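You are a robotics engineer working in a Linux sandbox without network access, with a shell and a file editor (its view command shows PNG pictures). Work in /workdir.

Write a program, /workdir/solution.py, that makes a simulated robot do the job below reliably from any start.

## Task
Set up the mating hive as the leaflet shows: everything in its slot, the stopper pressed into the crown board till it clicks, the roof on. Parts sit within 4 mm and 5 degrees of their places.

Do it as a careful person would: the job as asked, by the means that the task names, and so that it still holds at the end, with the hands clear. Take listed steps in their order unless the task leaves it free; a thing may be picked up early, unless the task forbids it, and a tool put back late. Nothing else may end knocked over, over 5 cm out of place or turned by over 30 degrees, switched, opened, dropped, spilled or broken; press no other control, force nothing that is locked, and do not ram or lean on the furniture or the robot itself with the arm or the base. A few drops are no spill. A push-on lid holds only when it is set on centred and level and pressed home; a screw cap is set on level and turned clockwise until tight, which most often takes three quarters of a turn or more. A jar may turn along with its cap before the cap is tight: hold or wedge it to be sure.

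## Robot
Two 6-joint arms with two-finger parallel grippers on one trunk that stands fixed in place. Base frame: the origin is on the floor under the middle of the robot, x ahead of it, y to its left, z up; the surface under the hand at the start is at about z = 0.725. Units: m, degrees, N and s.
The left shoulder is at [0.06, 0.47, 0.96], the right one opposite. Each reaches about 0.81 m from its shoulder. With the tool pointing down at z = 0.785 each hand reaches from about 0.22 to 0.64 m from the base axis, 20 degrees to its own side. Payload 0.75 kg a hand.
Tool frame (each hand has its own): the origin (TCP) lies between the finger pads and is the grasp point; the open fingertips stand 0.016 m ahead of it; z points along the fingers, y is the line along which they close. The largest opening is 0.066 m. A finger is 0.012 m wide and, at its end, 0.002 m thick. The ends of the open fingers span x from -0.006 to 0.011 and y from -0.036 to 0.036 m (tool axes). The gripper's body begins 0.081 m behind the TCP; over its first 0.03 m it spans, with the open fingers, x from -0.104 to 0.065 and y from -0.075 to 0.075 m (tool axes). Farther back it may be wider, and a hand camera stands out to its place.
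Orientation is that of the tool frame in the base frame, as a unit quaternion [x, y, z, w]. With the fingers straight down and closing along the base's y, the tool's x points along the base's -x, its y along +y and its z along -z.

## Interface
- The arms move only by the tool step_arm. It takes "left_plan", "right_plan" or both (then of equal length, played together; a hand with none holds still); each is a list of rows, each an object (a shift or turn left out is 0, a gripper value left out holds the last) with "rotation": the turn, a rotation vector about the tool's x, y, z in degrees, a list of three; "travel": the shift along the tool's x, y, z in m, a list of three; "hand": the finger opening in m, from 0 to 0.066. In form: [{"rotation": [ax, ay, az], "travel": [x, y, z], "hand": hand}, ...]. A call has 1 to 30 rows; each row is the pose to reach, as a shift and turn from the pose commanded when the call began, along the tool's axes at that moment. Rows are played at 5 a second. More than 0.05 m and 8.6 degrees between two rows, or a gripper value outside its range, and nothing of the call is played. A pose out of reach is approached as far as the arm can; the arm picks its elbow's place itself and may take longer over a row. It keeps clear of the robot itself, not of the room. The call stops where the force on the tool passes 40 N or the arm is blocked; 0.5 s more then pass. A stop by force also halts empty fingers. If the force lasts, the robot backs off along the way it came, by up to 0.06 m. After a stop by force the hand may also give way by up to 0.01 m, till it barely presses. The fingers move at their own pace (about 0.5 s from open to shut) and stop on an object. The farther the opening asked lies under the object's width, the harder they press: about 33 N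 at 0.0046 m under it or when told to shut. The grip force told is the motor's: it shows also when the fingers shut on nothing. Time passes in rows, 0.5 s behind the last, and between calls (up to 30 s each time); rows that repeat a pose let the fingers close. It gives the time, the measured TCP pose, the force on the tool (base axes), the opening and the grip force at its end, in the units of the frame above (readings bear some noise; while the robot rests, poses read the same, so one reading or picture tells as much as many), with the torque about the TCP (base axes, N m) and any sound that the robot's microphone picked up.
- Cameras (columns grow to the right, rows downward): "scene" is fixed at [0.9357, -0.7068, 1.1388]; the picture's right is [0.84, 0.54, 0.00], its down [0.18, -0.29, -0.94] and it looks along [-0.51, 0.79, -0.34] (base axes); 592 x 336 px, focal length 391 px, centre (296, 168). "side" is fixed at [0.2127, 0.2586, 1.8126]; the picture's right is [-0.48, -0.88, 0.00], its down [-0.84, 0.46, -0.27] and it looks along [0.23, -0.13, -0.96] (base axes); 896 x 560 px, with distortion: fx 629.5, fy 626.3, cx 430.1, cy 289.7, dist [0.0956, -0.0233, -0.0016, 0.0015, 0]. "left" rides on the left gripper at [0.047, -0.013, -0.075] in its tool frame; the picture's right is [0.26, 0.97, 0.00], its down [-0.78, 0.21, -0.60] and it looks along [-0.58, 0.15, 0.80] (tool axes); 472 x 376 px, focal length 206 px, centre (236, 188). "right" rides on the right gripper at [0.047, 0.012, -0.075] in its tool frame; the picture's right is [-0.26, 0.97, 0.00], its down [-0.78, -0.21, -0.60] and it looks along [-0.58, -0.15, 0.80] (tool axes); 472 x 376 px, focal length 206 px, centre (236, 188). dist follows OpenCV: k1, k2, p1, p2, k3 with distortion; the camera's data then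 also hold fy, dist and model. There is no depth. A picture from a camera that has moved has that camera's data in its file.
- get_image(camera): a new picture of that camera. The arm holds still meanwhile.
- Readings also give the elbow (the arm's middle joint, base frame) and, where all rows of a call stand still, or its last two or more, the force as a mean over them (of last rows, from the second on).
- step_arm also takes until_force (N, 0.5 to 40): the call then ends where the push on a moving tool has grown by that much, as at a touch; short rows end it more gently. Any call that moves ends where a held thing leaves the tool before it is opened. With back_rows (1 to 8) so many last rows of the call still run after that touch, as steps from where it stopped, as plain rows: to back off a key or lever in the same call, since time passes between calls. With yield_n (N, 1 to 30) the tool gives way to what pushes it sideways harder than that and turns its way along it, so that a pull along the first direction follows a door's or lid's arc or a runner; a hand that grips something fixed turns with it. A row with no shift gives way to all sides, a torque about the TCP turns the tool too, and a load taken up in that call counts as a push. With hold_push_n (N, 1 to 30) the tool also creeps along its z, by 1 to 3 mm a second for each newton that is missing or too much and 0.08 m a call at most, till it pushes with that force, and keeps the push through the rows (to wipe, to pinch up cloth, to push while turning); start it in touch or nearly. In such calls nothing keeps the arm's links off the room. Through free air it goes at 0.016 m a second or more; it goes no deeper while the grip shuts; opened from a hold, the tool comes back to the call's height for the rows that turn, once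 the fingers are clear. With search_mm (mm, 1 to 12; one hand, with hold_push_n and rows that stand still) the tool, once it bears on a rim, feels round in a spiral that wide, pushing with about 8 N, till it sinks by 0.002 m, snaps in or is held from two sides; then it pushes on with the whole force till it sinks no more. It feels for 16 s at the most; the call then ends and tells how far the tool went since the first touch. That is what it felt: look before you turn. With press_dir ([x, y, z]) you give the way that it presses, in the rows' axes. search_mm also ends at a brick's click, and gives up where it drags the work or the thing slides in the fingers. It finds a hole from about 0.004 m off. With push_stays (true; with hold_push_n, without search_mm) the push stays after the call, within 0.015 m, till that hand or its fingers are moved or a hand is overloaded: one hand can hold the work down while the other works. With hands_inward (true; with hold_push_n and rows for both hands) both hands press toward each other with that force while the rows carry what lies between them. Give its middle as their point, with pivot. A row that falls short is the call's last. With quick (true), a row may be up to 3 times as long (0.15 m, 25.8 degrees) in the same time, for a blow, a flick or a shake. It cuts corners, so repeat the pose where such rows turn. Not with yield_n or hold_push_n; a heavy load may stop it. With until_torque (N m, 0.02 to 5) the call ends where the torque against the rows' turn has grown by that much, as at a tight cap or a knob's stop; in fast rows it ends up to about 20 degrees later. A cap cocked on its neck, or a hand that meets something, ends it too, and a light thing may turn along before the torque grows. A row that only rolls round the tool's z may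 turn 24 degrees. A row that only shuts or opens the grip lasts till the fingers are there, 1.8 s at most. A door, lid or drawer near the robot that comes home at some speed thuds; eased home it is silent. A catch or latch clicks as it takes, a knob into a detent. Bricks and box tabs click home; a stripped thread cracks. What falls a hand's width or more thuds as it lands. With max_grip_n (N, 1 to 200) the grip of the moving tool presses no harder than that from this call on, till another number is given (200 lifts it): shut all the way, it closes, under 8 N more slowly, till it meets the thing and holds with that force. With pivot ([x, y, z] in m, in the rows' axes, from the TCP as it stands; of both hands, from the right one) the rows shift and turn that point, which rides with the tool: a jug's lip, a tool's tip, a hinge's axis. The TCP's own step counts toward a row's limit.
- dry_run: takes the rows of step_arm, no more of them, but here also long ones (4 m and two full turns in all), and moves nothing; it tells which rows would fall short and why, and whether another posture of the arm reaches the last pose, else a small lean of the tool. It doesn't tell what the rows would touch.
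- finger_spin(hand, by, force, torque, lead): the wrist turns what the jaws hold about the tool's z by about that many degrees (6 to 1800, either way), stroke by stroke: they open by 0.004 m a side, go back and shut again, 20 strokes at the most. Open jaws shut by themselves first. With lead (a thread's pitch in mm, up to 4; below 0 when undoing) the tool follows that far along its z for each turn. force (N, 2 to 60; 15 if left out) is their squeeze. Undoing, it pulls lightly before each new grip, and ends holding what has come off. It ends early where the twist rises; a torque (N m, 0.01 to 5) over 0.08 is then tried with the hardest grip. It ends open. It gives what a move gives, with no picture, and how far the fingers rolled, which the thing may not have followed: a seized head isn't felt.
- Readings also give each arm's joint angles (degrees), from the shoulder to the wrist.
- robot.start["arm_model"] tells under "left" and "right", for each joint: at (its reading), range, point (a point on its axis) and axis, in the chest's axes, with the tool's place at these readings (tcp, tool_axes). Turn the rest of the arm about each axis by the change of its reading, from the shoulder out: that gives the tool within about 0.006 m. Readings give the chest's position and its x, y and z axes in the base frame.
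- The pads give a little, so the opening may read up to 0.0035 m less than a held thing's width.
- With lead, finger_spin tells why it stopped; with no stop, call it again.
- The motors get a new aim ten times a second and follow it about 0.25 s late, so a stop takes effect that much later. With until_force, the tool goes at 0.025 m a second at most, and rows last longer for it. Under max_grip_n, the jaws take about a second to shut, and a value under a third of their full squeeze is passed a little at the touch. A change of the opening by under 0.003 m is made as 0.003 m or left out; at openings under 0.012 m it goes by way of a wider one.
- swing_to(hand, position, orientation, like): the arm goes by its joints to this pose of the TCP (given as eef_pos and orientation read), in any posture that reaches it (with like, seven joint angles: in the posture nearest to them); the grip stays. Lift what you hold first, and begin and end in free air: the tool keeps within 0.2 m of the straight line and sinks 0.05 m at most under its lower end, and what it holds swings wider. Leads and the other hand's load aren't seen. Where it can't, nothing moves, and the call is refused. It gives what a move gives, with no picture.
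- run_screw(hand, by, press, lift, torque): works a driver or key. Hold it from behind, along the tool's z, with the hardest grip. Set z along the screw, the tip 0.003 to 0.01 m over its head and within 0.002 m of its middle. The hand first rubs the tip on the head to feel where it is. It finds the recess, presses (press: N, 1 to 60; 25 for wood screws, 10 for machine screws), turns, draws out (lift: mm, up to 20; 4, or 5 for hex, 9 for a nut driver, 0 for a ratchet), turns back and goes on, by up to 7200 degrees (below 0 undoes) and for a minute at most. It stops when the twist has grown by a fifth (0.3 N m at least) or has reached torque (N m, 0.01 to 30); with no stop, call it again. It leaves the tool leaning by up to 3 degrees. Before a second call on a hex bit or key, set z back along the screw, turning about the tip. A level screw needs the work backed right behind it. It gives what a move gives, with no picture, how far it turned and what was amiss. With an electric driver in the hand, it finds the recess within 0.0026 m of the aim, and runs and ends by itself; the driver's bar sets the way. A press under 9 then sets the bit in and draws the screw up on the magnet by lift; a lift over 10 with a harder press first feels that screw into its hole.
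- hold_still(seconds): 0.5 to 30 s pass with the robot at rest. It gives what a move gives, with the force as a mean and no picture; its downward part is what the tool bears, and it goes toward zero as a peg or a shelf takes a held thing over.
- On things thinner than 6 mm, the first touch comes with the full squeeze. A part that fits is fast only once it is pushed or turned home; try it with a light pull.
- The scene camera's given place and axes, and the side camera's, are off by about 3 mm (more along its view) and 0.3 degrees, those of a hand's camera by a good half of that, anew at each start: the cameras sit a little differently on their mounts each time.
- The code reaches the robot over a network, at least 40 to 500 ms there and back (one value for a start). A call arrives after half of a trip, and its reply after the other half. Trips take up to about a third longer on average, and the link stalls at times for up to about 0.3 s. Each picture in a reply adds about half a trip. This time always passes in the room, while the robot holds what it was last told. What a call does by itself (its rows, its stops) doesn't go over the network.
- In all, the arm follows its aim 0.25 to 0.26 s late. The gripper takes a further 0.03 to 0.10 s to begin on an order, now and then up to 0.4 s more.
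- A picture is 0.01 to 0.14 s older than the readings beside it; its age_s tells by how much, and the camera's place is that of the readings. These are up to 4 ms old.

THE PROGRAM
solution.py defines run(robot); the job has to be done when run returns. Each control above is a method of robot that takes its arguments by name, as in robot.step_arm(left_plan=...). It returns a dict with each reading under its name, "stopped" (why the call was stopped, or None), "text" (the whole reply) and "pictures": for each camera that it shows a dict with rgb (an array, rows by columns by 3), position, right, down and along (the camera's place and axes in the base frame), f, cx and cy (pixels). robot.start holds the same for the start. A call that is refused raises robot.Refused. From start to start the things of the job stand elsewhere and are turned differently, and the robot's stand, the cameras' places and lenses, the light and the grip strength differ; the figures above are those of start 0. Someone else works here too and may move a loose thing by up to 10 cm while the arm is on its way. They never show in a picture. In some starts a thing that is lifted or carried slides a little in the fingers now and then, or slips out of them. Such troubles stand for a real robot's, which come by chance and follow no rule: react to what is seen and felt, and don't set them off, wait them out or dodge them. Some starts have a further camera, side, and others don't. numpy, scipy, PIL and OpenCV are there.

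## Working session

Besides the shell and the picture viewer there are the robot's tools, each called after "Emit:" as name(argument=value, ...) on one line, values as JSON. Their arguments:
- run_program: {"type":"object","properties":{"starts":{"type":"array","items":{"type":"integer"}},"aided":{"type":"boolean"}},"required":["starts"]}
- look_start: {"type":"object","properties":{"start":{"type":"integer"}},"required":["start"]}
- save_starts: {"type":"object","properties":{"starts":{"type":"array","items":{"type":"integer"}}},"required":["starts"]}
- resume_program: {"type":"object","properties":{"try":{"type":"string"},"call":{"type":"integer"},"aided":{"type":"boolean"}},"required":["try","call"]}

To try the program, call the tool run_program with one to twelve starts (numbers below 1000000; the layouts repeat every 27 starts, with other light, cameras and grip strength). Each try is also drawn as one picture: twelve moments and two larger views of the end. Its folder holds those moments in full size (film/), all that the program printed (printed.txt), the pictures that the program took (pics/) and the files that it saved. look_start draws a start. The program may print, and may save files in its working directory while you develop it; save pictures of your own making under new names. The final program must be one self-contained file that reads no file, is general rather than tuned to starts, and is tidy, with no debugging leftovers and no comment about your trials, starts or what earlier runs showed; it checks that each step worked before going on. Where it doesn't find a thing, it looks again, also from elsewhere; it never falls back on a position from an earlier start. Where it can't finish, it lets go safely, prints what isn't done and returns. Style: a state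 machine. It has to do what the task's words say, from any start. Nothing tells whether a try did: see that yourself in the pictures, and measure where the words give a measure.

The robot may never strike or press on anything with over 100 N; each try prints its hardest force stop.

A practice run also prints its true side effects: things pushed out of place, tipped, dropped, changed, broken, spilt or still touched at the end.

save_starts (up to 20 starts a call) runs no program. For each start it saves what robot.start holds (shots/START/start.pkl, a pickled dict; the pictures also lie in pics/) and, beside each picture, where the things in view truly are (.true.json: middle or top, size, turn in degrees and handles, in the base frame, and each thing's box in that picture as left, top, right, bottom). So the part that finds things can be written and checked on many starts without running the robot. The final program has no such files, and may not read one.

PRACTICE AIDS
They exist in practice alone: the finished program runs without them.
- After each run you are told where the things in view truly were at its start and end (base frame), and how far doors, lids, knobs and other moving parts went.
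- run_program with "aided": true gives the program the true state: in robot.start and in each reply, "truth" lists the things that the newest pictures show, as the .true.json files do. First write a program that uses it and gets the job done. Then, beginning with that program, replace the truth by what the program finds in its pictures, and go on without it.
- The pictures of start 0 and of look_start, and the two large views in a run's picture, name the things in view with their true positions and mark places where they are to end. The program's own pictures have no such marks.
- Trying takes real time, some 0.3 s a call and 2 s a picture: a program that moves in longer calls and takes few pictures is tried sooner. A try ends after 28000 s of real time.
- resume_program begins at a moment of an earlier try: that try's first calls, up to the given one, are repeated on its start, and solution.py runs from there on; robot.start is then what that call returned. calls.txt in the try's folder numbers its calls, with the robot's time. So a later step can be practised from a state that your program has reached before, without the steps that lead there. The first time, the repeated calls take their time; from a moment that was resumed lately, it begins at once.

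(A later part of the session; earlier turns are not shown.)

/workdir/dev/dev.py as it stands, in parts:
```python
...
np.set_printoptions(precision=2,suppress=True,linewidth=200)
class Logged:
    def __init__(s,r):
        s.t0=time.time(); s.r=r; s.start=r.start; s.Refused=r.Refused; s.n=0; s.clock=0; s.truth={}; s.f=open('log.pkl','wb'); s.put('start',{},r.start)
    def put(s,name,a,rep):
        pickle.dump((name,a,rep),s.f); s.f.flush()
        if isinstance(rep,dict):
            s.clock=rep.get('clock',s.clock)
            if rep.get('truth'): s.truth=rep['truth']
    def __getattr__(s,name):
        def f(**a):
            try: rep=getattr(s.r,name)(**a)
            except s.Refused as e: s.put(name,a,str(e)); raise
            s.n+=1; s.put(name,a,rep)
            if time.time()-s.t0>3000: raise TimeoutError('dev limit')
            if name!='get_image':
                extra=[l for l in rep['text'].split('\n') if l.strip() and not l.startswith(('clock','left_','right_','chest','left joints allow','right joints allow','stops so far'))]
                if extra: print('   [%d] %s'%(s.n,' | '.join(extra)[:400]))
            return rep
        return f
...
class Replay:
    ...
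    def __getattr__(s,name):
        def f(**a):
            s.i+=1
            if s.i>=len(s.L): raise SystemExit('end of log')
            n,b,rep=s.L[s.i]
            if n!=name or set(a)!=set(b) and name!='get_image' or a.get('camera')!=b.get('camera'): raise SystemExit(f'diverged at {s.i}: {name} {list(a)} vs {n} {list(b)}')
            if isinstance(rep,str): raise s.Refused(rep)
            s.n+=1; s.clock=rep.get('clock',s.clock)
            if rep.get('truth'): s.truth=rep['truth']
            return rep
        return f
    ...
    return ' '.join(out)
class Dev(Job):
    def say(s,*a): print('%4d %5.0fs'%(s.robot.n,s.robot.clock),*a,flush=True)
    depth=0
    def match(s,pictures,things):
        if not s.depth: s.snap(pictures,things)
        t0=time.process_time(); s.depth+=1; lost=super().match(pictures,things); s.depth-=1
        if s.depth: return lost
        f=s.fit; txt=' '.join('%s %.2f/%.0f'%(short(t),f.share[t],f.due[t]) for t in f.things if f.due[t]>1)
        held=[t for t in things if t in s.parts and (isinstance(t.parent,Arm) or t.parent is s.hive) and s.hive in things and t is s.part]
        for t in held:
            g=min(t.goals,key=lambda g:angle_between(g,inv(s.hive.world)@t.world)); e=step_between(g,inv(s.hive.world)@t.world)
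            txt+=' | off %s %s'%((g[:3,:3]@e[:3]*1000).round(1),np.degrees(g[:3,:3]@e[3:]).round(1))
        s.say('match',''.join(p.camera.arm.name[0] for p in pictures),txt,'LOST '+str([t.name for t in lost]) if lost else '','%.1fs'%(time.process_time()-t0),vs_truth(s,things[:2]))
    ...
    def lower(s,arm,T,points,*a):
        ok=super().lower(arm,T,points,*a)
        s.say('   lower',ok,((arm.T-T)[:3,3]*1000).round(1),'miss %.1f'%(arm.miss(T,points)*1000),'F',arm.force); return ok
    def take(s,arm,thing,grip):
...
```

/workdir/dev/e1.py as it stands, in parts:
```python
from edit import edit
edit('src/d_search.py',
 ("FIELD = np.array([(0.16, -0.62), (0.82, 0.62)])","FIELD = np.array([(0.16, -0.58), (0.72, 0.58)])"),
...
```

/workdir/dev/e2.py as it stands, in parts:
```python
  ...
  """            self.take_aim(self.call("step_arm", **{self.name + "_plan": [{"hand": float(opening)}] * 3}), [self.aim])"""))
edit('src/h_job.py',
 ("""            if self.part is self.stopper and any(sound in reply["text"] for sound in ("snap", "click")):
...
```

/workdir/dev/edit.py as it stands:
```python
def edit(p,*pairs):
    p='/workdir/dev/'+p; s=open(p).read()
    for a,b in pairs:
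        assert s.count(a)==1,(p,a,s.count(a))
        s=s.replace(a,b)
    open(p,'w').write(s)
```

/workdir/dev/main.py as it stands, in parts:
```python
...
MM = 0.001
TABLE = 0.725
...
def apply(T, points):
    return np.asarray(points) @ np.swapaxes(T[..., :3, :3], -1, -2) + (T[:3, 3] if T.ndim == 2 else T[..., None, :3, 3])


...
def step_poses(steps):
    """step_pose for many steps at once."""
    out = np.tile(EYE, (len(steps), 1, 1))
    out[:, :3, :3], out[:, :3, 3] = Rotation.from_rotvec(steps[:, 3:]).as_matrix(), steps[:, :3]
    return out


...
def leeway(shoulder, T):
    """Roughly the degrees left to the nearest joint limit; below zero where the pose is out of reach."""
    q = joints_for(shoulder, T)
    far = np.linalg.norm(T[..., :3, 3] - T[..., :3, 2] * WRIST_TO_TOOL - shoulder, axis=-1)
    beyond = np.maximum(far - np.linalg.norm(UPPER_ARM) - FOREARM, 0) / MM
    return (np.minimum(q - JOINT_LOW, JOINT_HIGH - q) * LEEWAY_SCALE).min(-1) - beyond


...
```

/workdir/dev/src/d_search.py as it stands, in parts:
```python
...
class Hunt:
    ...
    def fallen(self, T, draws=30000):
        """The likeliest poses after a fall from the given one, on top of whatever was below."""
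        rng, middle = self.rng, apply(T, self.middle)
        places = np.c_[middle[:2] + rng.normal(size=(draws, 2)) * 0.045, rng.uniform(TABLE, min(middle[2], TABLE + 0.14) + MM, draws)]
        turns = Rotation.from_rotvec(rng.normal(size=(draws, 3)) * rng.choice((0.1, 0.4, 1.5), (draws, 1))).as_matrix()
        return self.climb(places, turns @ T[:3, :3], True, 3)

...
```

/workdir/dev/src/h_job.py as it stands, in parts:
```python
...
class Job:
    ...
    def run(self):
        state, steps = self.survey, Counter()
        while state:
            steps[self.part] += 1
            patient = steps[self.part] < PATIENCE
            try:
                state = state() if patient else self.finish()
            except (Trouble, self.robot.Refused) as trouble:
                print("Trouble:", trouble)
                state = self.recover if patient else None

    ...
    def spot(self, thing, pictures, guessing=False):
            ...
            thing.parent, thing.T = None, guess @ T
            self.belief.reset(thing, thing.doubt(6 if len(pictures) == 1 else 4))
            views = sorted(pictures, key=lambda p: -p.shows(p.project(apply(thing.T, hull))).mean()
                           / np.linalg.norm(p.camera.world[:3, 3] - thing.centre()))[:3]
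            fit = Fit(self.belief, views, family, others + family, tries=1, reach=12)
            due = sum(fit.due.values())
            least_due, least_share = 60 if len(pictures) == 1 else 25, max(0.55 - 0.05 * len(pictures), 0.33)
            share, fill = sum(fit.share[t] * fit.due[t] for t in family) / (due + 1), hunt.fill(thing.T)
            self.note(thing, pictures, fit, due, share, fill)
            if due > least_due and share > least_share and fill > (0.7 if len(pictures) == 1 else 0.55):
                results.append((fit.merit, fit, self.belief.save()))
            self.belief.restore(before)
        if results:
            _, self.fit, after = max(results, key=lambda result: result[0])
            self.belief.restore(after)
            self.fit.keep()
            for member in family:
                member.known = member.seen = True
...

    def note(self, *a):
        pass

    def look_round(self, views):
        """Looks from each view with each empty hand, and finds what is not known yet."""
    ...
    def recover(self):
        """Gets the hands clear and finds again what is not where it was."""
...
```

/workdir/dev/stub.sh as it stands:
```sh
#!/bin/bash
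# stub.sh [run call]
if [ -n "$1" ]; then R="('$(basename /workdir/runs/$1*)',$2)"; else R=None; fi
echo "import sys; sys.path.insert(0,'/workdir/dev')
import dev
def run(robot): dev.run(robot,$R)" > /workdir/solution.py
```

```bash
cd /workdir/dev; cat src/e_arm.py; cat lint.py; python lint.py
```

```text
# ------------------------------------------------------------------ the arms

class Trouble(Exception):
    """A step did not work out."""


# Degrees by which each joint rests off its command: by weight (SAG) and, against its last
# motion, by friction (DRAG). Columns: constant, then per metre of lever of elbow, wrist, hand.
SAG = np.array([(0, 0, 0, 0), (0.164, 1.54, -0.06, 1.535), (-0.103, 0, 0.51, 1.2),
                (0, 0, 0, 6.04), (0.047, 0, 0, 1.77), (0, 0, 0, 0)])
DRAG = np.array([(0.15, 0, 0, 0), (0.052, 0.39, 0.06, 1.285), (0.27, 0, 0.07, 0.425),
                 (0.13, 0, 0, 0), (0.153, 0, 0, 0.43), (0.13, 0, 0, 0)])
HAND_MASS = 0.5
WIDE = 0.066
TIP = shift(3.5, 0, 16)
FINGERTIPS = np.array([(0, 0.03, 0.01), (0, -0.03, 0.01), (0, 0, -0.02)])


def paced(path):
    """The rows after the first, with more between them where the arm is stretched: there, speed reads as a great force."""
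    rows = []
    for a, b in zip(path, path[1:]):
        ease = np.clip((min(a[2], b[2]) - 11) / 48, 0.2, 1) ** 1.5
        n = int(np.abs((b - a)[1:3] / (4.5, 6.5)).max() / ease) + 1
        rows += [a + (b - a) * (k + 1) / n for k in range(n)]
    return rows


class Sight(Node):
    """A hand's camera as it stood at given joint readings."""

    def __init__(self, arm):
        self.arm, self.read, self.basis_of, self.cached = arm, arm.read, (None, None), None

    @property
    def world(self):
        arm = self.arm
        if self.basis_of[0] is not arm.error or self.basis_of[1] is not arm.camera.T:
            self.basis_of = arm.error, arm.camera.T
            self.cached = links(arm.shoulder, self.read + arm.error)[-1] @ arm.camera.T
        return self.cached

    def sway(self, size):
        arm, M = self.arm, np.zeros((6, size))
        M[:, arm.slot] = adjoint(inv(arm.camera.T)) @ jacobian(arm.shoulder, self.read + arm.error)
        M[:, arm.camera.slot] = np.eye(6)
        return M


class Arm(Node):
    """An arm's tool frame. Its uncertain quantities are the errors of the joint readings."""

    def __init__(self, side, robot, belief, call):
        super().__init__(side)
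        self.belief, self.call, self.refusal = belief, call, robot.Refused
        self.mirror = 1 if side == "left" else -1
        self.signs = np.array([-self.mirror, 1, 1, -self.mirror, 1, -self.mirror])
        self.shoulder = np.array([0.06, 0.47 * self.mirror, 0.96])
        self.home = np.array([-15.0 * self.mirror, -15, 100, 0, 90, 0])
        self.error, self.read, self.way, self.bias = np.zeros(6), None, np.ones(6), np.zeros((2, 6))
        self.load, self.load_grip, self.mass, self.held_width, self.opening = None, None, 0, 0, WIDE
        belief.reset(self, np.diag(np.radians([1.2, 1.2, 1.2, 3, 2.2, 3])))
        self.sense(robot.start)
        self.aim, self.aim_is_exact = self.T, False
        self.camera = Node(side + " camera", inv(self.T) @ camera_pose(robot.start["pictures"][side]), self)
        belief.reset(self.camera, spread(1.3, 1.3, 2.5, 0.2, 0.2, 0.2))

    @property
    def q(self):
        return self.read + self.error

    def state(self):
        return self.error

    def nudge(self, state, step):
        self.error = state + np.degrees(step)
        self.T = links(self.shoulder, self.q)[-1]

    def basis(self):
        return jacobian(self.shoulder, self.q)

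    def sense(self, reply):
        """Takes the readings in; the tool's pose refines the rounded joint angles."""
        q = np.delete(reply[self.name + "_joint angles"], 2) * self.signs
        told = pose(reply[self.name + "_eef_pos"], Rotation.from_quat(reply[self.name + "_orientation"]).as_matrix())
        weight = 1 / np.array([5e-5] * 3 + [6e-4] * 3)
        A = np.vstack([jacobian(self.shoulder, q) * weight[:, None], np.eye(6) / 5e-4])
        off = np.r_[step_between(links(self.shoulder, q)[-1], told) * weight, np.zeros(6)]
        q = q + np.degrees(np.linalg.lstsq(A, off, rcond=None)[0])
        if self.read is not None:
            moved = np.abs(q - self.read)
            self.belief.loosen(self, np.diag(np.radians(0.013 * np.sqrt(moved + moved.mean()))))
        self.read, self.width = q, reply[self.name + "_width"]
        self.force = np.array(reply[self.name + "_ft_force"])
        self.nudge(self.error, np.zeros(6))

    def hand(self):
        """The boxes of the gripper and of what it holds, in the tool frame."""
        boxes = gripper(self.width)
        return boxes + self.load.shape.solid.moved(self.load.T) if self.load else boxes

    def boxes(self, q=None):
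        frames = links(self.shoulder, self.q if q is None else q)
        return gripper(self.width).moved(frames[6]) + FOREARM_BOX.moved(frames[2]) + UPPER_ARM_BOX.moved(frames[1])

    def droop(self, path, ways, push=0):
        """How far the joints will rest off their commands along a path, the fingertips pushing down with so many N."""
        frames = links(self.shoulder, path)
        origins, axes = frames[:, :6, :3, 3], (frames[:, :6, :3, :3] @ JOINT_AXES[:, :, None])[..., 0]

        def lever(frame, point):
            return (np.cross(apply(frames[:, frame], [point]) - origins, (0, 0, -1)) * axes).sum(2)

        hand = lever(6, (0, 0, -0.1)) - push / (9.81 * HAND_MASS) * lever(6, TIP[:3, 3])
        if self.load:
            hand += self.mass / HAND_MASS * lever(6, apply(self.load.T, self.load.shape.middle))
        levers = np.stack([lever(2, (0, 0, 0)), lever(4, (0, 0, 0)), hand], 2)
        drag = DRAG[:, 0] + np.abs((levers * DRAG[:, 1:]).sum(2))
        return SAG[:, 0] + (levers * SAG[:, 1:]).sum(2) - ways * drag + np.where(ways > 0, *self.bias)

    def follow(self, path, learn=0.0, push=0):
        """Plays joint angles, one set a row, making up for sag and friction."""
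        path, ways, turning = paced([self.q, *path]), [], self.q
        for q in path:
            onward = (q - turning) * self.way
            self.way = np.where(onward < -0.02, -self.way, self.way)
            turning = np.where((onward > 0) | (onward < -0.02), q, turning)
            ways.append(self.way)
        path, ways = np.vstack([self.q, path, path[-1]]), np.array([ways[0], *ways, ways[-1]])
        self.play(links(self.shoulder, path - self.error - self.droop(path, ways, push))[:, -1])
        if self.miss(links(self.shoulder, path[-1])[-1]) > 0.04:
            self.lose_aim()
            raise Trouble(f"the {self.name} arm did not get there")
        miss = np.clip(self.q - path[-1], -1.5, 1.5)
        change = learn * miss * np.minimum(0.5 + np.abs(miss), 1) * np.where([self.way > 0, self.way < 0], 1, 0.5)
        self.bias = np.clip(self.bias + change, -2.5, 2.5)

    def play(self, poses):
        """Commands the tool to the poses in turn, with more rows between them where they are far apart."""
        rows = []
        for A, B in zip([self.aim, *poses], poses):
            step = step_between(A, B)
            n = int(max(np.linalg.norm(step[:3]) / 0.046, np.linalg.norm(step[3:]) / 0.14)) + 1
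            rows += [A @ step_pose(step * (k + 1) / n) for k in range(n)]
        for chunk in np.array_split(rows, math.ceil(len(rows) / 28)):
            steps = [step_between(self.aim, T) for T in chunk]
            plan = [{"travel": s[:3].tolist(), "rotation": np.degrees(s[3:]).tolist()} for s in steps]
            stop = self.take_aim(self.call("step_arm", **{self.name + "_plan": plan}), chunk)
            if stop:
                raise Trouble(f"the {self.name} arm {stop}")

    def take_aim(self, reply, rows):
        """Keeps track of the commanded pose after a call with these rows. Tells why it ended early, if it did."""
        short = re.search(r"out of reach.*?row (\d+)", reply["text"])
        self.aim = rows[min(int(short[1]), len(rows)) - 1 if short else -1]
        self.aim_is_exact &= not short
        if reply["stopped"]:
            self.lose_aim()
            return f"was stopped ({reply['stopped']})"
        return "fell short" if np.linalg.norm((self.aim - rows[-1])[:3, 3]) > 0.008 else None

    def bear_down(self, T, push):
        """With the tool held up near a pose, makes the fingertips push straight down."""
        q = joints_for(self.shoulder, T[None])
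        goal = links(self.shoulder, q - self.error - self.droop(q, 0 * q, push))[0, -1]
        self.play(self.aim @ step_poses(np.outer((0.3, 0.6, 0.85, 1, 1, 1), step_between(self.aim, goal))))

    def lose_aim(self):
        """After a stop the commanded pose can only be guessed."""
        self.aim_is_exact = False
        self.aim = links(self.shoulder, self.read - self.droop(self.q[None], 0 * self.way[None])[0])[-1]

    def travel(self, chain):
        """Goes by straight lines in joint space through free air."""
        if not self.aim_is_exact:
            q = self.read - self.droop(self.q[None], 0 * self.way[None])[0]
            T = links(self.shoulder, q)[-1]
            with suppress(self.refusal):
                reply = self.call("swing_to", hand=self.name, position=T[:3, 3].tolist(), like=np.insert(q * self.signs, 2, 0).tolist(),
                                  orientation=Rotation.from_matrix(T[:3, :3]).as_quat().tolist())
                self.aim_is_exact = True
                self.take_aim(reply, [T])
        path = []
        for a, b in zip(chain, chain[1:]):
            n = int(np.abs((b - a) / (3.5, 3.5, 5, 7, 6, 9)).max()) + 3
            path += list(a + (b - a) * (1 - np.cos(np.linspace(0.6, math.pi, n)))[:, None] / 2)
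        self.follow(np.array(path), learn=0.3)

    def glide(self, goal, pace=0.012, learn=0.5, push=0):
        """Moves the tool along a straight line, easing off at the end."""
        step = step_between(self.T, goal)
        n = int(max(np.linalg.norm(step[:3]) / pace, np.linalg.norm(step[3:]) / 0.08) + 2.5)
        share = 1 - (1 - np.arange(1, n + 1) / n) ** 1.7
        poses = self.T @ step_poses(step * share[:, None])
        if leeway(self.shoulder, poses).min() < min(-2, leeway(self.shoulder, self.T) - 1):
            raise Trouble(f"the {self.name} arm cannot reach there")
        self.follow(joints_for(self.shoulder, poses), learn, push)

    def miss(self, goal, points=FINGERTIPS):
        """How far the worst of some points on the tool is off its goal; height counts little."""
        return np.linalg.norm((apply(self.T, points) - apply(goal, points)) * (1, 1, 0.35), axis=1).max()

    def settle(self, goal, within=0.8 * MM, points=FINGERTIPS):
        for _ in range(4):
            if self.miss(goal, points) > within:
                self.glide(goal)

    def grip(self, opening):
        if abs(opening - self.opening) > MM:
            self.opening = opening
            self.take_aim(self.call("step_arm", **{self.name + "_plan": [{"hand": float(opening)}] * 3}), [self.aim])

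    def open(self):
        self.grip(WIDE)

    def hold(self, thing, grip):
        self.load, self.load_grip, self.mass, self.held_width = thing, grip, thing.mass, self.width

    def has_lost_load(self):
        return self.load is not None and self.width < 0.4 * self.held_width

    def picture(self, other):
        picture = Picture(self.call("get_image", camera=self.name)["pictures"][self.name], Sight(self))
        picture.cover(apply(self.T, finger_hulls(self.width)), 3)
        picture.cover(apply(other.T, finger_hulls(other.width)), 3)
        picture.cover(other.boxes().corners()[-6:], 2)
        return picture
import ast,builtins,symtable,re,sys
src=open('main.py').read(); import main
def walk(t):
    for s in t.get_symbols():
        if t.get_type()!='module' and s.is_global() and s.is_referenced() and not hasattr(main,s.get_name()) and not hasattr(builtins,s.get_name()): print('undefined',t.get_name(),s.get_name())
        if str(t.get_type())=='function' and s.is_local() and not s.is_referenced() and not s.get_name().startswith(('_','.')) and s.get_name()!='self' and not any(s.get_name() in [x.get_name() for x in c.get_symbols()] for c in t.get_children()): print('unused',t.get_name(),s.get_name())
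    for c in t.get_children(): walk(c)
walk(symtable.symtable(src,'m','exec'))
T=ast.parse(src)
names={n.name for n in ast.walk(T) if isinstance(n,(ast.FunctionDef,ast.ClassDef))}|{x.id for n in T.body if isinstance(n,ast.Assign) for t in n.targets for x in ast.walk(t) if isinstance(x,ast.Name)}|{n.attr for n in ast.walk(T) if isinstance(n,ast.Attribute) and isinstance(n.ctx,ast.Store)}
for n in names:
    if len(re.findall(r'\b%s\b'%n,src))<2 and not n.startswith('__'): print('used once',n)
for n in ast.walk(T):
    if isinstance(n,ast.Attribute) and isinstance(n.value,(ast.Name,ast.Attribute)) and ast.unparse(n.value) in('self','arm','self.planner','part','thing','giver') and n.attr not in names and n.attr not in('STEP','TRUST','SHAKE','WAYS'): print('attr?',ast.unparse(n),n.lineno)
print('long lines',sum(len(l)>140 for l in src.split('\n')),'lines',src.count('\n'))
unused finger_section z
unused gripper opening
unused gripper x0
unused gripper x1
unused gripper outer
unused gripper inner
unused finger_hulls opening
unused finger_hulls s
unused finger_hulls z
unused finger_hulls y0
unused finger_hulls y1
unused cast lo
unused cast hi
unused pinches point
unused pinches width
unused pinches slack
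unused pinches tilts
unused pinches cost
unused pinches final
unused pinches toward
unused grip_gaps leaving
unused __init__ place
unused turns_about shape
unused make_slide middle
unused make_frames grips
unused lookouts tilts
unused viewpoint points
unused viewpoint along
unused pick_costs way
unused pick_costs arm
unused place_costs way
unused place_costs cost
unused goal_for room
unused drag poses
unused family thing
unused note a
unused rise inward
unused rise slope
long lines 1 lines 2374
```

```bash
cd /workdir/dev; cat src/g_plan.py
```

```text
# ------------------------------------------------------------------ planning

Plan = namedtuple("Plan", "cost arm grip push", defaults=(None, None))
Push = namedtuple("Push", "heading weight ready first last")
RISE = 100
ANYTHING = Boxes.of([(0, 1000, -700, 700, 700, 870)])
BOUNDS = Boxes.of([(800, 1000, -1000, 1000, 700, 1050), *both((740, 1000, 360, 1000, 700, 1060), 1),
                   *both((-300, 1000, 670, 1000, 0, 2000), 1)])


def strain(arm, poses, limit=4):
    """A cost for coming near the arm's limits at any of the poses along the third axis from the end."""
    least = leeway(arm.shoulder, poses).min(-1)
    return np.where(least < limit, np.inf, (np.maximum(20 - least, 0) / 10) ** 2)


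def squeeze(gaps):
    """A cost for narrow gaps."""
    return np.where(gaps < 0.8 * MM, np.inf, (np.maximum(0.007 - gaps, 0) / 0.004) ** 2)


def between(a, b, degrees=4.0):
    """Joint angles from just after a to b."""
    n = int(np.abs(b - a).max() / degrees) + 1
    return a + (b - a) * np.linspace(0, 1, n + 1)[1:, None]


def sliding(A, B):
    """Poses on the table from just after A to B."""
    angle, way = step_between(A, B)[5], (B - A)[:3, 3]
    n = int(max(abs(angle) / 0.05, np.linalg.norm(way) / 0.008)) + 1
    shares = np.arange(1, n + 1)[:, None] / n
    return list(step_poses(np.c_[A[:3, 3] + shares * way, (math.atan2(A[1, 0], A[0, 0]) + shares * angle) * Z]))


class Planner:
    def __init__(self, arms, hive, things, rng):
        self.arms, self.hive, self.things, self.rng = arms, hive, things, rng
        self.searching, self.shunned, self.tried, self.blocked, self.ground = True, Counter(), [], [], FIELD

    def other(self, arm):
        return self.arms[arm is self.arms[0]]

    def room(self, *without, table=True):
        """The boxes of the furniture and of all known things but those that ride on the given ones."""
        room = TRUNK + BOUNDS + TABLE_TOP if table else TRUNK + BOUNDS
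        if self.searching:
            room += ANYTHING
        for thing in self.things:
            if thing.known and not any(thing.rides_on(w) for w in without):
                room += thing.boxes()
        return room

    def route(self, arm, goal):
        """Joint angles that lead to the goal clear of everything, or None."""
        room, hand = self.room(arm) + self.other(arm).boxes(), arm.hand()

        def measure(path):
            frames = links(arm.shoulder, path)
            return np.minimum(hand.gaps(frames[:, 6], room), FOREARM_BOX.gaps(frames[:, 2], room)), frames[:, 6]

        end_gaps, ends = measure(np.array([arm.q, goal]))
        if end_gaps[1] < 0.002:
            return None

        def free(a, b):
            gaps, poses = measure(between(a, b, 1.5))
            away = np.linalg.norm(poses[:, None, :3, 3] - ends[:, :3, 3], axis=2)
            return np.all(gaps >= np.minimum((end_gaps - 0.003 + 8 * margin * away).min(1), margin))

        vias = np.array([pose(unit((arm.shoulder - T[:3, 3]) * (1, 1, 0)) * inward + Z * up) @ T
                         for T in ends for up in (0.05, 0.11, 0.18) for inward in (0, 0.07)])
        nodes = np.vstack([arm.q, goal, arm.home, joints_for(arm.shoulder, vias)[leeway(arm.shoulder, vias) > 0]])
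        for margin in (0.03, 0.03, 0.02, 0.012):
            chain = shortest_chain(nodes, free)
            if chain:
                return [nodes[k] for k in chain]
            more = nodes[self.rng.integers(len(nodes), size=60)] + self.rng.normal(size=(60, 6)) * (15, 12, 15, 20, 15, 30)
            more = np.clip(more, JOINT_LOW, JOINT_HIGH)
            nodes = np.vstack([nodes, more[measure(more)[0] > 0.035][:15]])
        return None

    def lookouts(self, arm, focus, room, distances, tilts, more=()):
        """Tool poses in free air from which the camera looks at a point."""
        ways = np.array([rz(a) @ ry(tilt) @ DOWN for a in range(0, 360, 15) for tilt in tilts])
        offsets = np.array([shift(z=-d) @ rz(roll) @ rx(-20) for d in distances for roll in range(0, 360, 45)])
        tools = (pose(focus) @ ways[:, None] @ offsets @ inv(arm.camera.T)).reshape(-1, 4, 4)
        for place in self.blocked:
            tools = tools[np.linalg.norm(tools[:, :3, 3] - place, axis=1) > 0.12]
        tools = np.array([*more, *self.rng.permutation(tools[leeway(arm.shoulder, tools) > 8])[:500]]).reshape(-1, 4, 4)
        forearms = links(arm.shoulder, joints_for(arm.shoulder, tools))[:, 2]
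        return tools[np.minimum(gripper(WIDE).gaps(tools, room), FOREARM_BOX.gaps(forearms, room)) > 0.035][:200]

    def fresh_view(self, focus, pictures):
        """An empty hand and its pose for looking at a point from near, and from elsewhere than in the pictures."""
        options = []
        for arm in (arm for arm in self.arms if not arm.load):
            room = self.room() + self.other(arm).boxes() if self.other(arm).load else self.room()
            for tool in self.lookouts(arm, focus, room, (250, 300, 360, 440), (10, 20, 30, 40)):
                eye = (tool @ arm.camera.T)[:3, 3]
                apart = min([0.16] + [np.linalg.norm(eye - p.camera.world[:3, 3]) for p in pictures])
                hidden = room.hide(eye[None], focus + CORNERS[1::2] * (0.04, 0.04, 0.01)).mean()
                effort = np.abs(joints_for(arm.shoulder, tool) - arm.q).max() / 4000
                options.append((np.linalg.norm(eye - focus) / 2 - apart + hidden / 4 + effort, arm, tool))
        return min(options, key=lambda option: option[0])[1:] if options else (None, None)

    def viewpoint(self, arm, targets, focus, room):
        """The tool pose from which the camera best measures the targets, given as (shape, pose)."""
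        tools = self.lookouts(arm, focus, room, (160, 210, 270, 350), (12, 27, 42, 57), [arm.T])
        if not len(tools):
            return None
        q = joints_for(arm.shoulder, tools)
        cost = 0.15 * (np.abs(q - arm.q).max(1) > 1) + 0.002 * np.abs(q - arm.q).max(1)
        for shape, T in targets:
            near = np.argsort(np.linalg.norm(apply(T, shape.points) - focus, axis=1) * self.rng.uniform(0.3, 1, len(shape.points)))
            some = self.rng.permutation(near[:max(70, len(near) // 2)])[:70]
            points, along = apply(T, shape.points[some]), shape.ways[some] @ T[:3, :3].T
            cost += [self.vagueness(arm, tool, points, along, focus, room) for tool in tools]
        return tools[np.argmin(cost)]

    @staticmethod
    def vagueness(arm, tool, points, along, focus, room):
        """The logarithm of the error left after seeing these edge points from a tool pose."""
        camera = tool @ arm.camera.T
        local, eye = apply(inv(camera), points), camera[:3, 3]
        seen = (np.abs(local[:, :2]) < local[:, 2:] * (1.05, 0.82)).all(1)
        seen &= ~room.hide(eye[None], points) & ~OPEN_FINGERS.hide(arm.camera.T[None, :3, 3], apply(inv(tool), points))
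        ray = points[seen] - eye
        normal = np.cross(unit(ray), along[seen]) / np.linalg.norm(ray, axis=1, keepdims=True)
        J = np.c_[normal, np.cross(points[seen] - focus, normal) / 0.06]
        return 0.5 * math.log(np.trace(np.linalg.inv(J.T @ J + 0.5 * np.eye(6))))

    def pick_costs(self, thing, grips, rise=RISE):
        """For each arm and grip, the cost of taking the thing from where it is."""
        if isinstance(thing.parent, Arm):
            return np.where([[arm.load is thing and g is arm.load_grip for g in grips] for arm in self.arms], 0, np.inf)
        poses = thing.world @ np.array([g.T for g in grips])
        way = np.stack([poses, poses @ shift(z=-BACK_OFF), shift(z=rise) @ poses], 1)
        cost = np.array([strain(arm, way) for arm in self.arms]) + [g.cost for g in grips]
        for tool in self.tried:
            apart = inv(tool) @ poses
            cost += 1.5 * (apart[:, 1, 1] * apart[:, 2, 2]) ** 30 * (np.linalg.norm(apart[:, :3, 3], axis=1) < 0.025)
        within = np.flatnonzero(np.isfinite(cost).any(0))
        room = sum((t.boxes() for t in self.things if t.parent is thing), self.room(thing))
        if len(within):
            cost[:, within] += squeeze(grip_gaps([grips[k] for k in within], thing.world, room))
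        return cost

    def place_costs(self, part, hives, room=None):
        """For each hive pose, arm, goal and grip, the cost of seating the part."""
        final = np.flatnonzero([g.final for g in part.grips])
        grips = [part.grips[k] for k in final]
        poses = np.array(part.goals)[:, None] @ np.array([g.T for g in grips])
        way = hives[:, None, None, None] @ np.stack([poses, poses @ shift(z=-BACK_OFF), part.stops[0] @ poses], 2)
        room = HIVE.solid if room is None else HIVE.solid + room.moved(inv(hives[0]))
        cost = np.array([squeeze(grip_gaps(grips, goal, room, True) + 0.002) for goal in part.goals])
        out = np.full((len(hives), 2, len(part.goals), len(part.grips)), np.inf, np.float32)
        out[..., final] = np.stack([strain(arm, way) + cost for arm in self.arms], 1)
        return out

    def plan(self, part):
        """The cheapest way to get a part seated: directly, by the other hand, after laying it down anew, or after a push."""
        pick = self.pick_costs(part, part.grips)
        place = self.place_costs(part, self.hive.world[None], self.room(part, self.hive))[0].min(1)
        cost = np.minimum(pick + place, pick + ASIDE_COST + place.min() if part.stands else np.inf)
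        for k in np.argsort(pick + [4 * g.final for g in part.grips], axis=None)[:16]:
            a, g = np.unravel_index(k, pick.shape)
            if pick[a, g] + HANDOVER_COST + place[1 - a].min() < cost.min():
                passing = self.handover(self.arms[a], part, part.grips[g], place[1 - a])
                cost[a, g] = min(cost[a, g], pick[a, g] + HANDOVER_COST + passing[0])
        a, g = np.unravel_index(cost.argmin(), cost.shape)
        plans = [Plan(cost[a, g], self.arms[a], part.grips[g])]
        least = PUSH_COST + place.min() + self.shunned[part]
        if is_pushable(part) and cost[a, g] > least + 2:
            pushing = self.pushes(part)[0]
            plans.append(pushing._replace(cost=least + pushing.cost))
        return min(plans, key=lambda plan: plan.cost)

    def pushes(self, part):
        """Plans, the best first, for pushing a light part with the fingertips to where it is easier to take."""
        room, around, others = self.room(), self.room(part), self.room(part, table=False)
        start, hand, plans = part.T, gripper(0), [Plan(np.inf, None)]
        grips = [g for g, gap in zip(part.grips, grip_gaps(part.grips, laid_down(part), TABLE_TOP)) if gap > MM]
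        for heading, length in product(range(0, 360, 15), (0.03, 0.06, 0.09)) if grips else ():
            way = rz(heading)[:3, 0]
            shifts = np.array([pose(way * d) for d in np.linspace(0, length, 5)])
            gaps = part.shape.solid.gaps(shifts @ start, others, 0.05)
            if gaps[1:].min() < min(gaps[0], 0.012) or not self.on_table(part.shape, shifts[-1:] @ start, 0.02)[0]:
                continue
            part.T = shifts[-1] @ laid_down(part)
            far = min(np.linalg.norm((part.centre() - arm.shoulder)[:2]) for arm in self.arms)
            cost = min(self.pick_costs(part, grips[::len(grips) // 100 + 1]).min(), 8 + 40 * max(far - 0.5, 0))
            cost += 30 * (0.05 - gaps[-1]) + 10 * length + self.shunned[heading]
            part.T, best = start, Plan(plans[0].cost + 4, None)
            for (tip, lead, weight, extra), arm in product(touches(part, way), self.arms):
                tools = pose(tip) @ LEANS[:, None]
                poses = np.concatenate([pose(lead) @ tools @ shift(z=-BACK_OFF), pose(lead) @ tools, shifts @ tools], 1)
                costs = cost + extra + strain(arm, poses) / 2 + 1 + LEANS[:, 2, 2]
                k = np.argsort(costs)[:min(60, (costs < best.cost).sum())]
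                if len(k):
                    ahead, behind = hand.gaps(poses[k, :2], room, 0.008), hand.gaps(poses[k, 2:], around, 0.008)
                    clear = np.hstack([ahead.reshape(len(k), -1), behind.reshape(len(k), -1)]).min(1)
                    costs = costs[k] + squeeze(clear + 0.002 * (clear > 0.002))
                    if costs.min() < best.cost:
                        best = Plan(costs.min(), arm, push=Push(heading, weight, *poses[k[costs.argmin()], (1, 2, -1)]))
            if best.push:
                plans = sorted(plans + [best], key=lambda plan: plan.cost)
        return plans

    def handover(self, giver, part, held, place):
        """The cost, the other hand's grip and the part's pose for passing a held part on."""
        cost = place + [g.cost for g in part.grips]
        for g in np.argsort(cost)[:min(40, np.isfinite(cost).sum())]:
            if both_fit(held, part.grips[g]):
                meeting = self.meeting(giver, held.T, part.grips[g].T)
                if meeting is not None:
                    return cost[g], part.grips[g], meeting
        return np.inf, None, None

    def goal_for(self, arm, part, width):
        """The goal at which the arm can seat the part as it holds it now, or None."""
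        grip, room = Grip(inv(part.T), width, WIDE, 0, True), self.room(part, self.hive).moved(inv(self.hive.world)) + HIVE.solid
        tools = np.array(part.goals) @ grip.T
        way = self.hive.world @ np.stack([tools, tools @ shift(z=-BACK_OFF), part.stops[0] @ tools], 1)
        cost = strain(arm, way, -1) + [squeeze(grip_gaps([grip], goal, room, True)[0] + 0.005) for goal in part.goals]
        return part.goals[cost.argmin()] if np.isfinite(cost.min()) else None

    def aside(self, arm, part, rest):
        """A free spot to lay the held part on, a given way up, from which it is cheap to take it again, or None."""
        held, room, hand = part.T, self.room(part), gripper(min(arm.width + 2 * RELEASE, WIDE))
        foot, tips = apply(rest, part.shape.hull)[:, 2].min(), hand.moved(rest @ inv(held)).corners()[..., 2].min()
        rest = pose(-Z * np.clip(tips, foot - 0.012, foot)) @ rest
        spots = step_poses(self.rng.uniform((0.3, -0.52, TABLE, 0, 0, -math.pi), (0.58, 0.52, TABLE, 0, 0, math.pi), (2500, 6))) @ rest
        spots = spots[self.on_table(part.shape, spots, 0.01)]
        tools = spots @ inv(held)
        cost = strain(arm, np.stack([tools, tools @ shift(z=-BACK_OFF), shift(z=60) @ tools], 1))
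        spots, tools, cost = (x[np.isfinite(cost)] for x in (spots, tools, cost))
        cost += squeeze(hand.gaps(tools, room, 0.008) + 0.002)
        gaps = part.shape.solid.gaps(spots, self.room(part, table=False), 0.09)
        cost += np.where(gaps < 0.02, np.inf, (0.09 - gaps) * 30)
        options = []
        for k in np.argsort(cost)[:min(60, np.isfinite(cost).sum()):4]:
            part.parent, part.T = None, spots[k]
            options.append((cost[k] + self.plan(part).cost, k))
        part.parent, part.T = arm, held
        return spots[min(options)[1]] if options else None

    def meeting(self, giver, held, taken):
        """A pose of a part in the air at which both arms reach their grips on it, or None."""
        taker, room = self.other(giver), self.room(giver)
        poses = step_poses(np.c_[np.random.default_rng(0).uniform((0.3, -0.06, 0.93), (0.46, 0.06, 1.08), (3000, 3)), np.zeros((3000, 3))])
        poses[:, :3, :3] = Rotation.random(3000, random_state=0).as_matrix()
        back = np.array([EYE, shift(z=-2 * BACK_OFF)])
        least = np.minimum(leeway(giver.shoulder, poses[:, None] @ held @ back), leeway(taker.shoulder, poses[:, None] @ taken @ back)).min(1)
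        for k in np.argsort(-least)[:min(20, (least > 10).sum())]:
            one, two = (arm.boxes(joints_for(arm.shoulder, poses[k] @ T)) for arm, T in ((giver, held), (taker, taken)))
            elbows = Boxes(one.poses[-2:], one.halves[-2:]), Boxes(two.poses[-2:], two.halves[-2:])
            if min(one.gaps(EYE, room + elbows[1]), two.gaps(EYE, room + elbows[0])) > 0.035:
                return poses[k]
        return None

    def on_table(self, shape, poses, overhang):
        """Whether the shape, at each pose, keeps to the part of the table that the things were found on."""
        corners = apply(poses, shape.hull)[..., :2]
        return np.all((corners > self.ground[0] - overhang) & (corners < self.ground[1] + overhang), (1, 2))

    def drag(self, goal, vias):
        """The cheapest way to slide the hive to a pose: cost, arm, grip and the hive's poses."""
        hive, room = self.hive, self.room(self.hive)
        start, poses, others = hive.world, np.array([g.T for g in hive.grips]), self.room(self.hive, table=False)
        ends = self.pick_costs(hive, hive.grips, 0) + squeeze(grip_gaps(hive.grips, goal, room))
        ends += [strain(arm, goal @ poses[:, None] @ shift(z=-2 * BACK_OFF)[None]) + (np.inf if arm.load else 0) for arm in self.arms]
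        options = []
        for via in (start, *vias) if np.isfinite(ends.min()) else ():
            way = np.array([*sliding(start, via), *sliding(via, goal)])
            if len(options) < 12 and is_free(way, others):
                cost = ends + [strain(arm, way @ poses[:, None]) for arm in self.arms] + len(way) / 25
                options += [(cost[a, g], a, g, way) for a, g in zip(*np.nonzero(np.isfinite(cost)))]
        for cost, a, g, way in sorted(options, key=lambda option: option[0]):
            arm, grip = self.arms[a], hive.grips[g]
            steady = np.abs(np.diff(joints_for(arm.shoulder, way @ grip.T), axis=0)).max() < 45
            if steady and gripper(grip.width).gaps(way @ grip.T, room).min() > 0.008:
                return cost, arm, grip, way
        return np.inf, None, None, None

    def effort(self, parts, bound=np.inf):
        """The cost of seating the parts in turn, with the hive where it is thought to be."""
        total = 0
        for part in parts:
            total += min(self.plan(part).cost, 5 * HOPELESS if part is parts[0] else HOPELESS)
            part.known = False
            if total > bound:
                break
        for part in parts:
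            part.known = True
        return total

    def station(self, parts):
        """A better place for the hive to take the parts, as drag gives it, or None."""
        hive, start, room = self.hive, self.hive.T, self.room(self.hive, table=False)
        least, choice = self.effort(parts) - MOVING_COST, None
        spots = step_poses(self.rng.uniform((0.28, -0.25, TABLE, 0, 0, -math.pi), (0.55, 0.25, TABLE, 0, 0, math.pi), (12000, 6)))
        spots = spots[self.on_table(HIVE, spots, 0.03)]
        spots = spots[HIVE_BLOCK.gaps(spots, room, 0.02) > 0.014][:900]
        vias = [T for T in sorted(spots, key=lambda T: len(sliding(start, T)))[:200:4] if is_free(sliding(start, T), room)]
        guess = np.linalg.norm(spots[:, :3, 3] - start[:3, 3], axis=1) * 4
        hive.known = False
        for part in parts:
            cap = 5 * HOPELESS if part is parts[0] else HOPELESS
            if part.shape is not STOPPER:
                guess += np.minimum(self.rough_costs(part, spots, part is parts[0]), cap)
            part.known = False
        for thing in (hive, *parts):
            thing.known = True
        tried = []
        for k in np.argsort(guess):
            if guess[k] > least or len(tried) >= (14 if least < 5 * HOPELESS else 40):
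                break
            if any(np.abs(apply(spots[k], HIVE.hull) - apply(T, HIVE.hull)).max() < 0.025 for T in tried):
                continue
            drag = self.drag(spots[k], vias)
            if drag[0] < least:
                tried.append(spots[k])
                hive.T = spots[k]
                cost = drag[0] + self.effort(parts, least - drag[0])
                hive.T = start
                if cost < least:
                    least, choice = cost, drag
        return choice

    def rough_costs(self, part, spots, thorough):
        """A quick guess at the cost of a part for each of many poses of the hive."""
        pick = self.pick_costs(part, part.grips)
        final = np.flatnonzero([g.final for g in part.grips])
        place = self.place_costs(part, spots).min(2)
        taken = np.tile(pick.min(1), (len(spots), 1))
        for a, costs in enumerate(pick if thorough else ()):
            taken[:, a] = np.inf
            for g in np.argsort(costs)[:40:4]:
                hand = gripper(part.grips[g].opening).moved(part.world @ part.grips[g].T)
                taken[:, a] = np.minimum(taken[:, a], costs[g] + squeeze(HIVE_BLOCK.gaps(spots, hand, 0.01)))
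        direct = (pick[:, final] + place[:, :, final]).min((1, 2))
        passed = (taken + place.min(2)[:, ::-1]).min(1) + HANDOVER_COST
        detour = taken.min(1) + ASIDE_COST if part.stands else np.inf
        for cost, _, _, push in self.pushes(part)[:-1][:20] if thorough and is_pushable(part) and pick.min() > 2 else ():
            swept = part.boxes().moved(push.last @ inv(push.first))
            for T in (push.ready @ shift(z=-BACK_OFF), push.ready, push.last):
                swept += gripper(0).moved(T)
            detour = np.minimum(detour, PUSH_COST + cost + squeeze(HIVE_BLOCK.gaps(spots, swept, 0.01)))
        return np.min([direct, passed, detour + place.min((1, 2))], 0)


HANDOVER_COST, PUSH_COST, ASIDE_COST, MOVING_COST, HOPELESS = 6, 16, 13, 3, 14
LEANS = np.array([rz(a) @ ry(tilt) @ DOWN @ rz(roll) @ inv(TIP) for tilt in (0, 15, 30, 40, 46, 51)
                  for a in range(0, 360, 15 if tilt else 360) for roll in range(0, 360, 30)])
LEANS = LEANS[gripper(0).gaps(pose(Z * (TABLE + 0.006)) @ LEANS, TABLE_TOP) > 0.002]
HIVE_BLOCK = Boxes.of([(-119, 119, -66, 66, 0, 118), (PORCH - 36, PORCH + 36, -88, -66, 0, 44)])
OPEN_FINGERS = Boxes(gripper(WIDE).poses[:-len(PALM.poses)], gripper(WIDE).halves[:-len(PALM.poses)])


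def is_free(way, room):
    """Whether the hive keeps clear along a way, or at least comes no nearer to things than it is."""
    gaps = HIVE_BLOCK.gaps(np.array(way), room, 0.01)
    return gaps.min() > min(0.008, max(gaps[0] - 0.001, 0.002))


def is_pushable(part):
    """Whether a part lies low on the table, so that a push won't tip it over."""
    return part.parent is None and apply(part.T, part.shape.hull)[:, 2].max() < TABLE + 0.065 and part.shape not in (CROWN, ROOF)


def touches(part, way):
    """Where the fingertips can move a part a given way, from behind or by bearing on its top:
    the point, the shift from there to where they come down, the force to bear with and a cost."""
    hull, centre = apply(part.T, part.shape.hull), part.centre()
    rear = centre - way * ((centre - hull) @ way).max()
    for height in (0.006, 0.016):
        if hull[:, 2].max() > TABLE + height - 0.003:
            yield np.r_[rear[:2], TABLE + height], -0.014 * way, 0, 100 * (height - 0.006)
    depth, _, normal = cast([part], centre + Z / 10, -Z[None])
    if normal[0] @ unit(Z - 0.5 * way) > 0.82 and depth[0] < 1 and np.abs(laid_down(part) - part.T).max() < 0.12:
        yield centre + Z * (0.1 - depth[0]), 0.009 * Z, 5, 1.5


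def laid_down(thing):
    """The nearest pose in which a thing rests on the table."""
    rest = max(thing.rests, key=lambda R: R[2, :3] @ thing.world[2, :3])
    flat = thing.world[:3, :3] @ rest[:3, :3].T
    T = rz(math.degrees(math.atan2(flat[1, 0] - flat[0, 1], flat[0, 0] + flat[1, 1]))) @ rest
    T[:3, 3] = thing.centre() - apply(T, thing.shape.middle)
    T[2, 3] += TABLE - apply(T, thing.shape.hull)[:, 2].min()
    return T


def both_fit(one, two):
    """Whether one hand can come into its grip, and the other leave its own, without their touching."""
    return all(grip_gaps([a], EYE, gripper(b.width).moved(b.T))[0] > 0.002 for a, b in ((one, two), (two, one)))


def shortest_chain(nodes, free):
    """The shortest way from the first node to the second along free edges, which are tried lazily."""
    length = np.linalg.norm((nodes[:, None] - nodes) * (1, 1, 1, 0.4, 0.5, 0.2), axis=2) + 5
    tried = set()
    while True:
        cost, before = dijkstra(length, indices=0, return_predecessors=True)
        if np.isinf(cost[1]):
            return None
        chain = [1]
        while chain[0]:
            chain.insert(0, before[chain[0]])
        for a, b in zip(chain, chain[1:]):
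            if (a, b) not in tried and not free(nodes[a], nodes[b]):
                length[a, b] = length[b, a] = np.inf
                break
            tried.add((a, b))
        else:
            return chain
```

```bash
cd /workdir/dev; python - <<'E'
from edit import edit
edit('src/d_search.py',
("""        rng, middle = self.rng, apply(T, self.middle)
        places = np.c_[middle[:2] + rng.normal(size=(draws, 2)) * 0.045, rng.uniform(TABLE, min(middle[2], TABLE + 0.14) + MM, draws)]
""","""        rng, middle = self.rng, apply(T, self.middle)
        heights = TABLE + rng.random(draws) * np.clip(middle[2] - TABLE, 0, 0.14)
        places = np.c_[middle[:2] + rng.normal(size=(draws, 2)) * 0.045, heights]
"""))
edit('src/h_job.py',
("            self.note(thing, pictures, fit, due, share, fill)\n",""),
("""    def note(self, *a):
        pass

""",""),
("            except (Trouble, self.robot.Refused) as trouble:","            except (Trouble, self.robot.Refused, ValueError) as trouble:"))
edit('src/e_arm.py',("""        self.force = np.array(reply[self.name + "_ft_force"])\n""",""))
edit('src/g_plan.py',("""        poses = step_poses(np.c_[np.random.default_rng(0).uniform((0.3, -0.06, 0.93), (0.46, 0.06, 1.08), (3000, 3)), np.zeros((3000, 3))])
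""","""        poses = step_poses(np.pad(np.random.default_rng(0).uniform((0.3, -0.06, 0.93), (0.46, 0.06, 1.08), (3000, 3)), ((0, 0), (0, 3))))
"""))
edit('dev.py',("'F',arm.force)","'F',s.robot.last.get(arm.name+'_ft_force'))"),
("        if isinstance(rep,dict):\n            s.clock=rep.get('clock',s.clock)\n","        if isinstance(rep,dict):\n            s.clock=rep.get('clock',s.clock)\n            if name!='get_image': s.last=rep\n"),
("s.n+=1; s.clock=rep.get('clock',s.clock)\n            if rep.get('truth')","s.n+=1; s.clock=rep.get('clock',s.clock)\n            if name!='get_image': s.last=rep\n            if rep.get('truth')"),
("class Dev(Job):\n","class Dev(Job):\n    def recover(s):\n        t=sys.exc_info()[1]\n        return super().recover()\n"))
edit('dev.py',("class Dev(Job):\n    def recover(s):\n        t=sys.exc_info()[1]\n        return super().recover()\n","class Dev(Job):\n"))
E
./build.sh; awk 'length>140{print FILENAME": "FNR": "$0}' src/*.py; cat build.sh
```

```text
src/g_plan.py: 256:         least = np.minimum(leeway(giver.shoulder, poses[:, None] @ held @ back), leeway(taker.shoulder, poses[:, None] @ taken @ back)).min(1)
#!/bin/bash
cat /workdir/dev/src/[a-z]_*.py > /workdir/dev/main.py
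```

```bash
cd /workdir/dev; python - <<'E'
from edit import edit
edit('src/g_plan.py',("""        least = np.minimum(leeway(giver.shoulder, poses[:, None] @ held @ back), leeway(taker.shoulder, poses[:, None] @ taken @ back)).min(1)
""","""        least = np.min([leeway(arm.shoulder, poses[:, None] @ T @ back) for arm, T in ((giver, held), (taker, taken))], (0, 2))
"""))
edit('dev.py',("class Logged:\n","def _print(*a):\n    print(*a)\n    if isinstance(a[-1],ValueError): traceback.print_exc(file=sys.stdout)\nmain.print=_print\nclass Logged:\n"))
E
./build.sh; python lint.py | grep -v unused; ./stub.sh
```

```text
long lines 0 lines 2370
```

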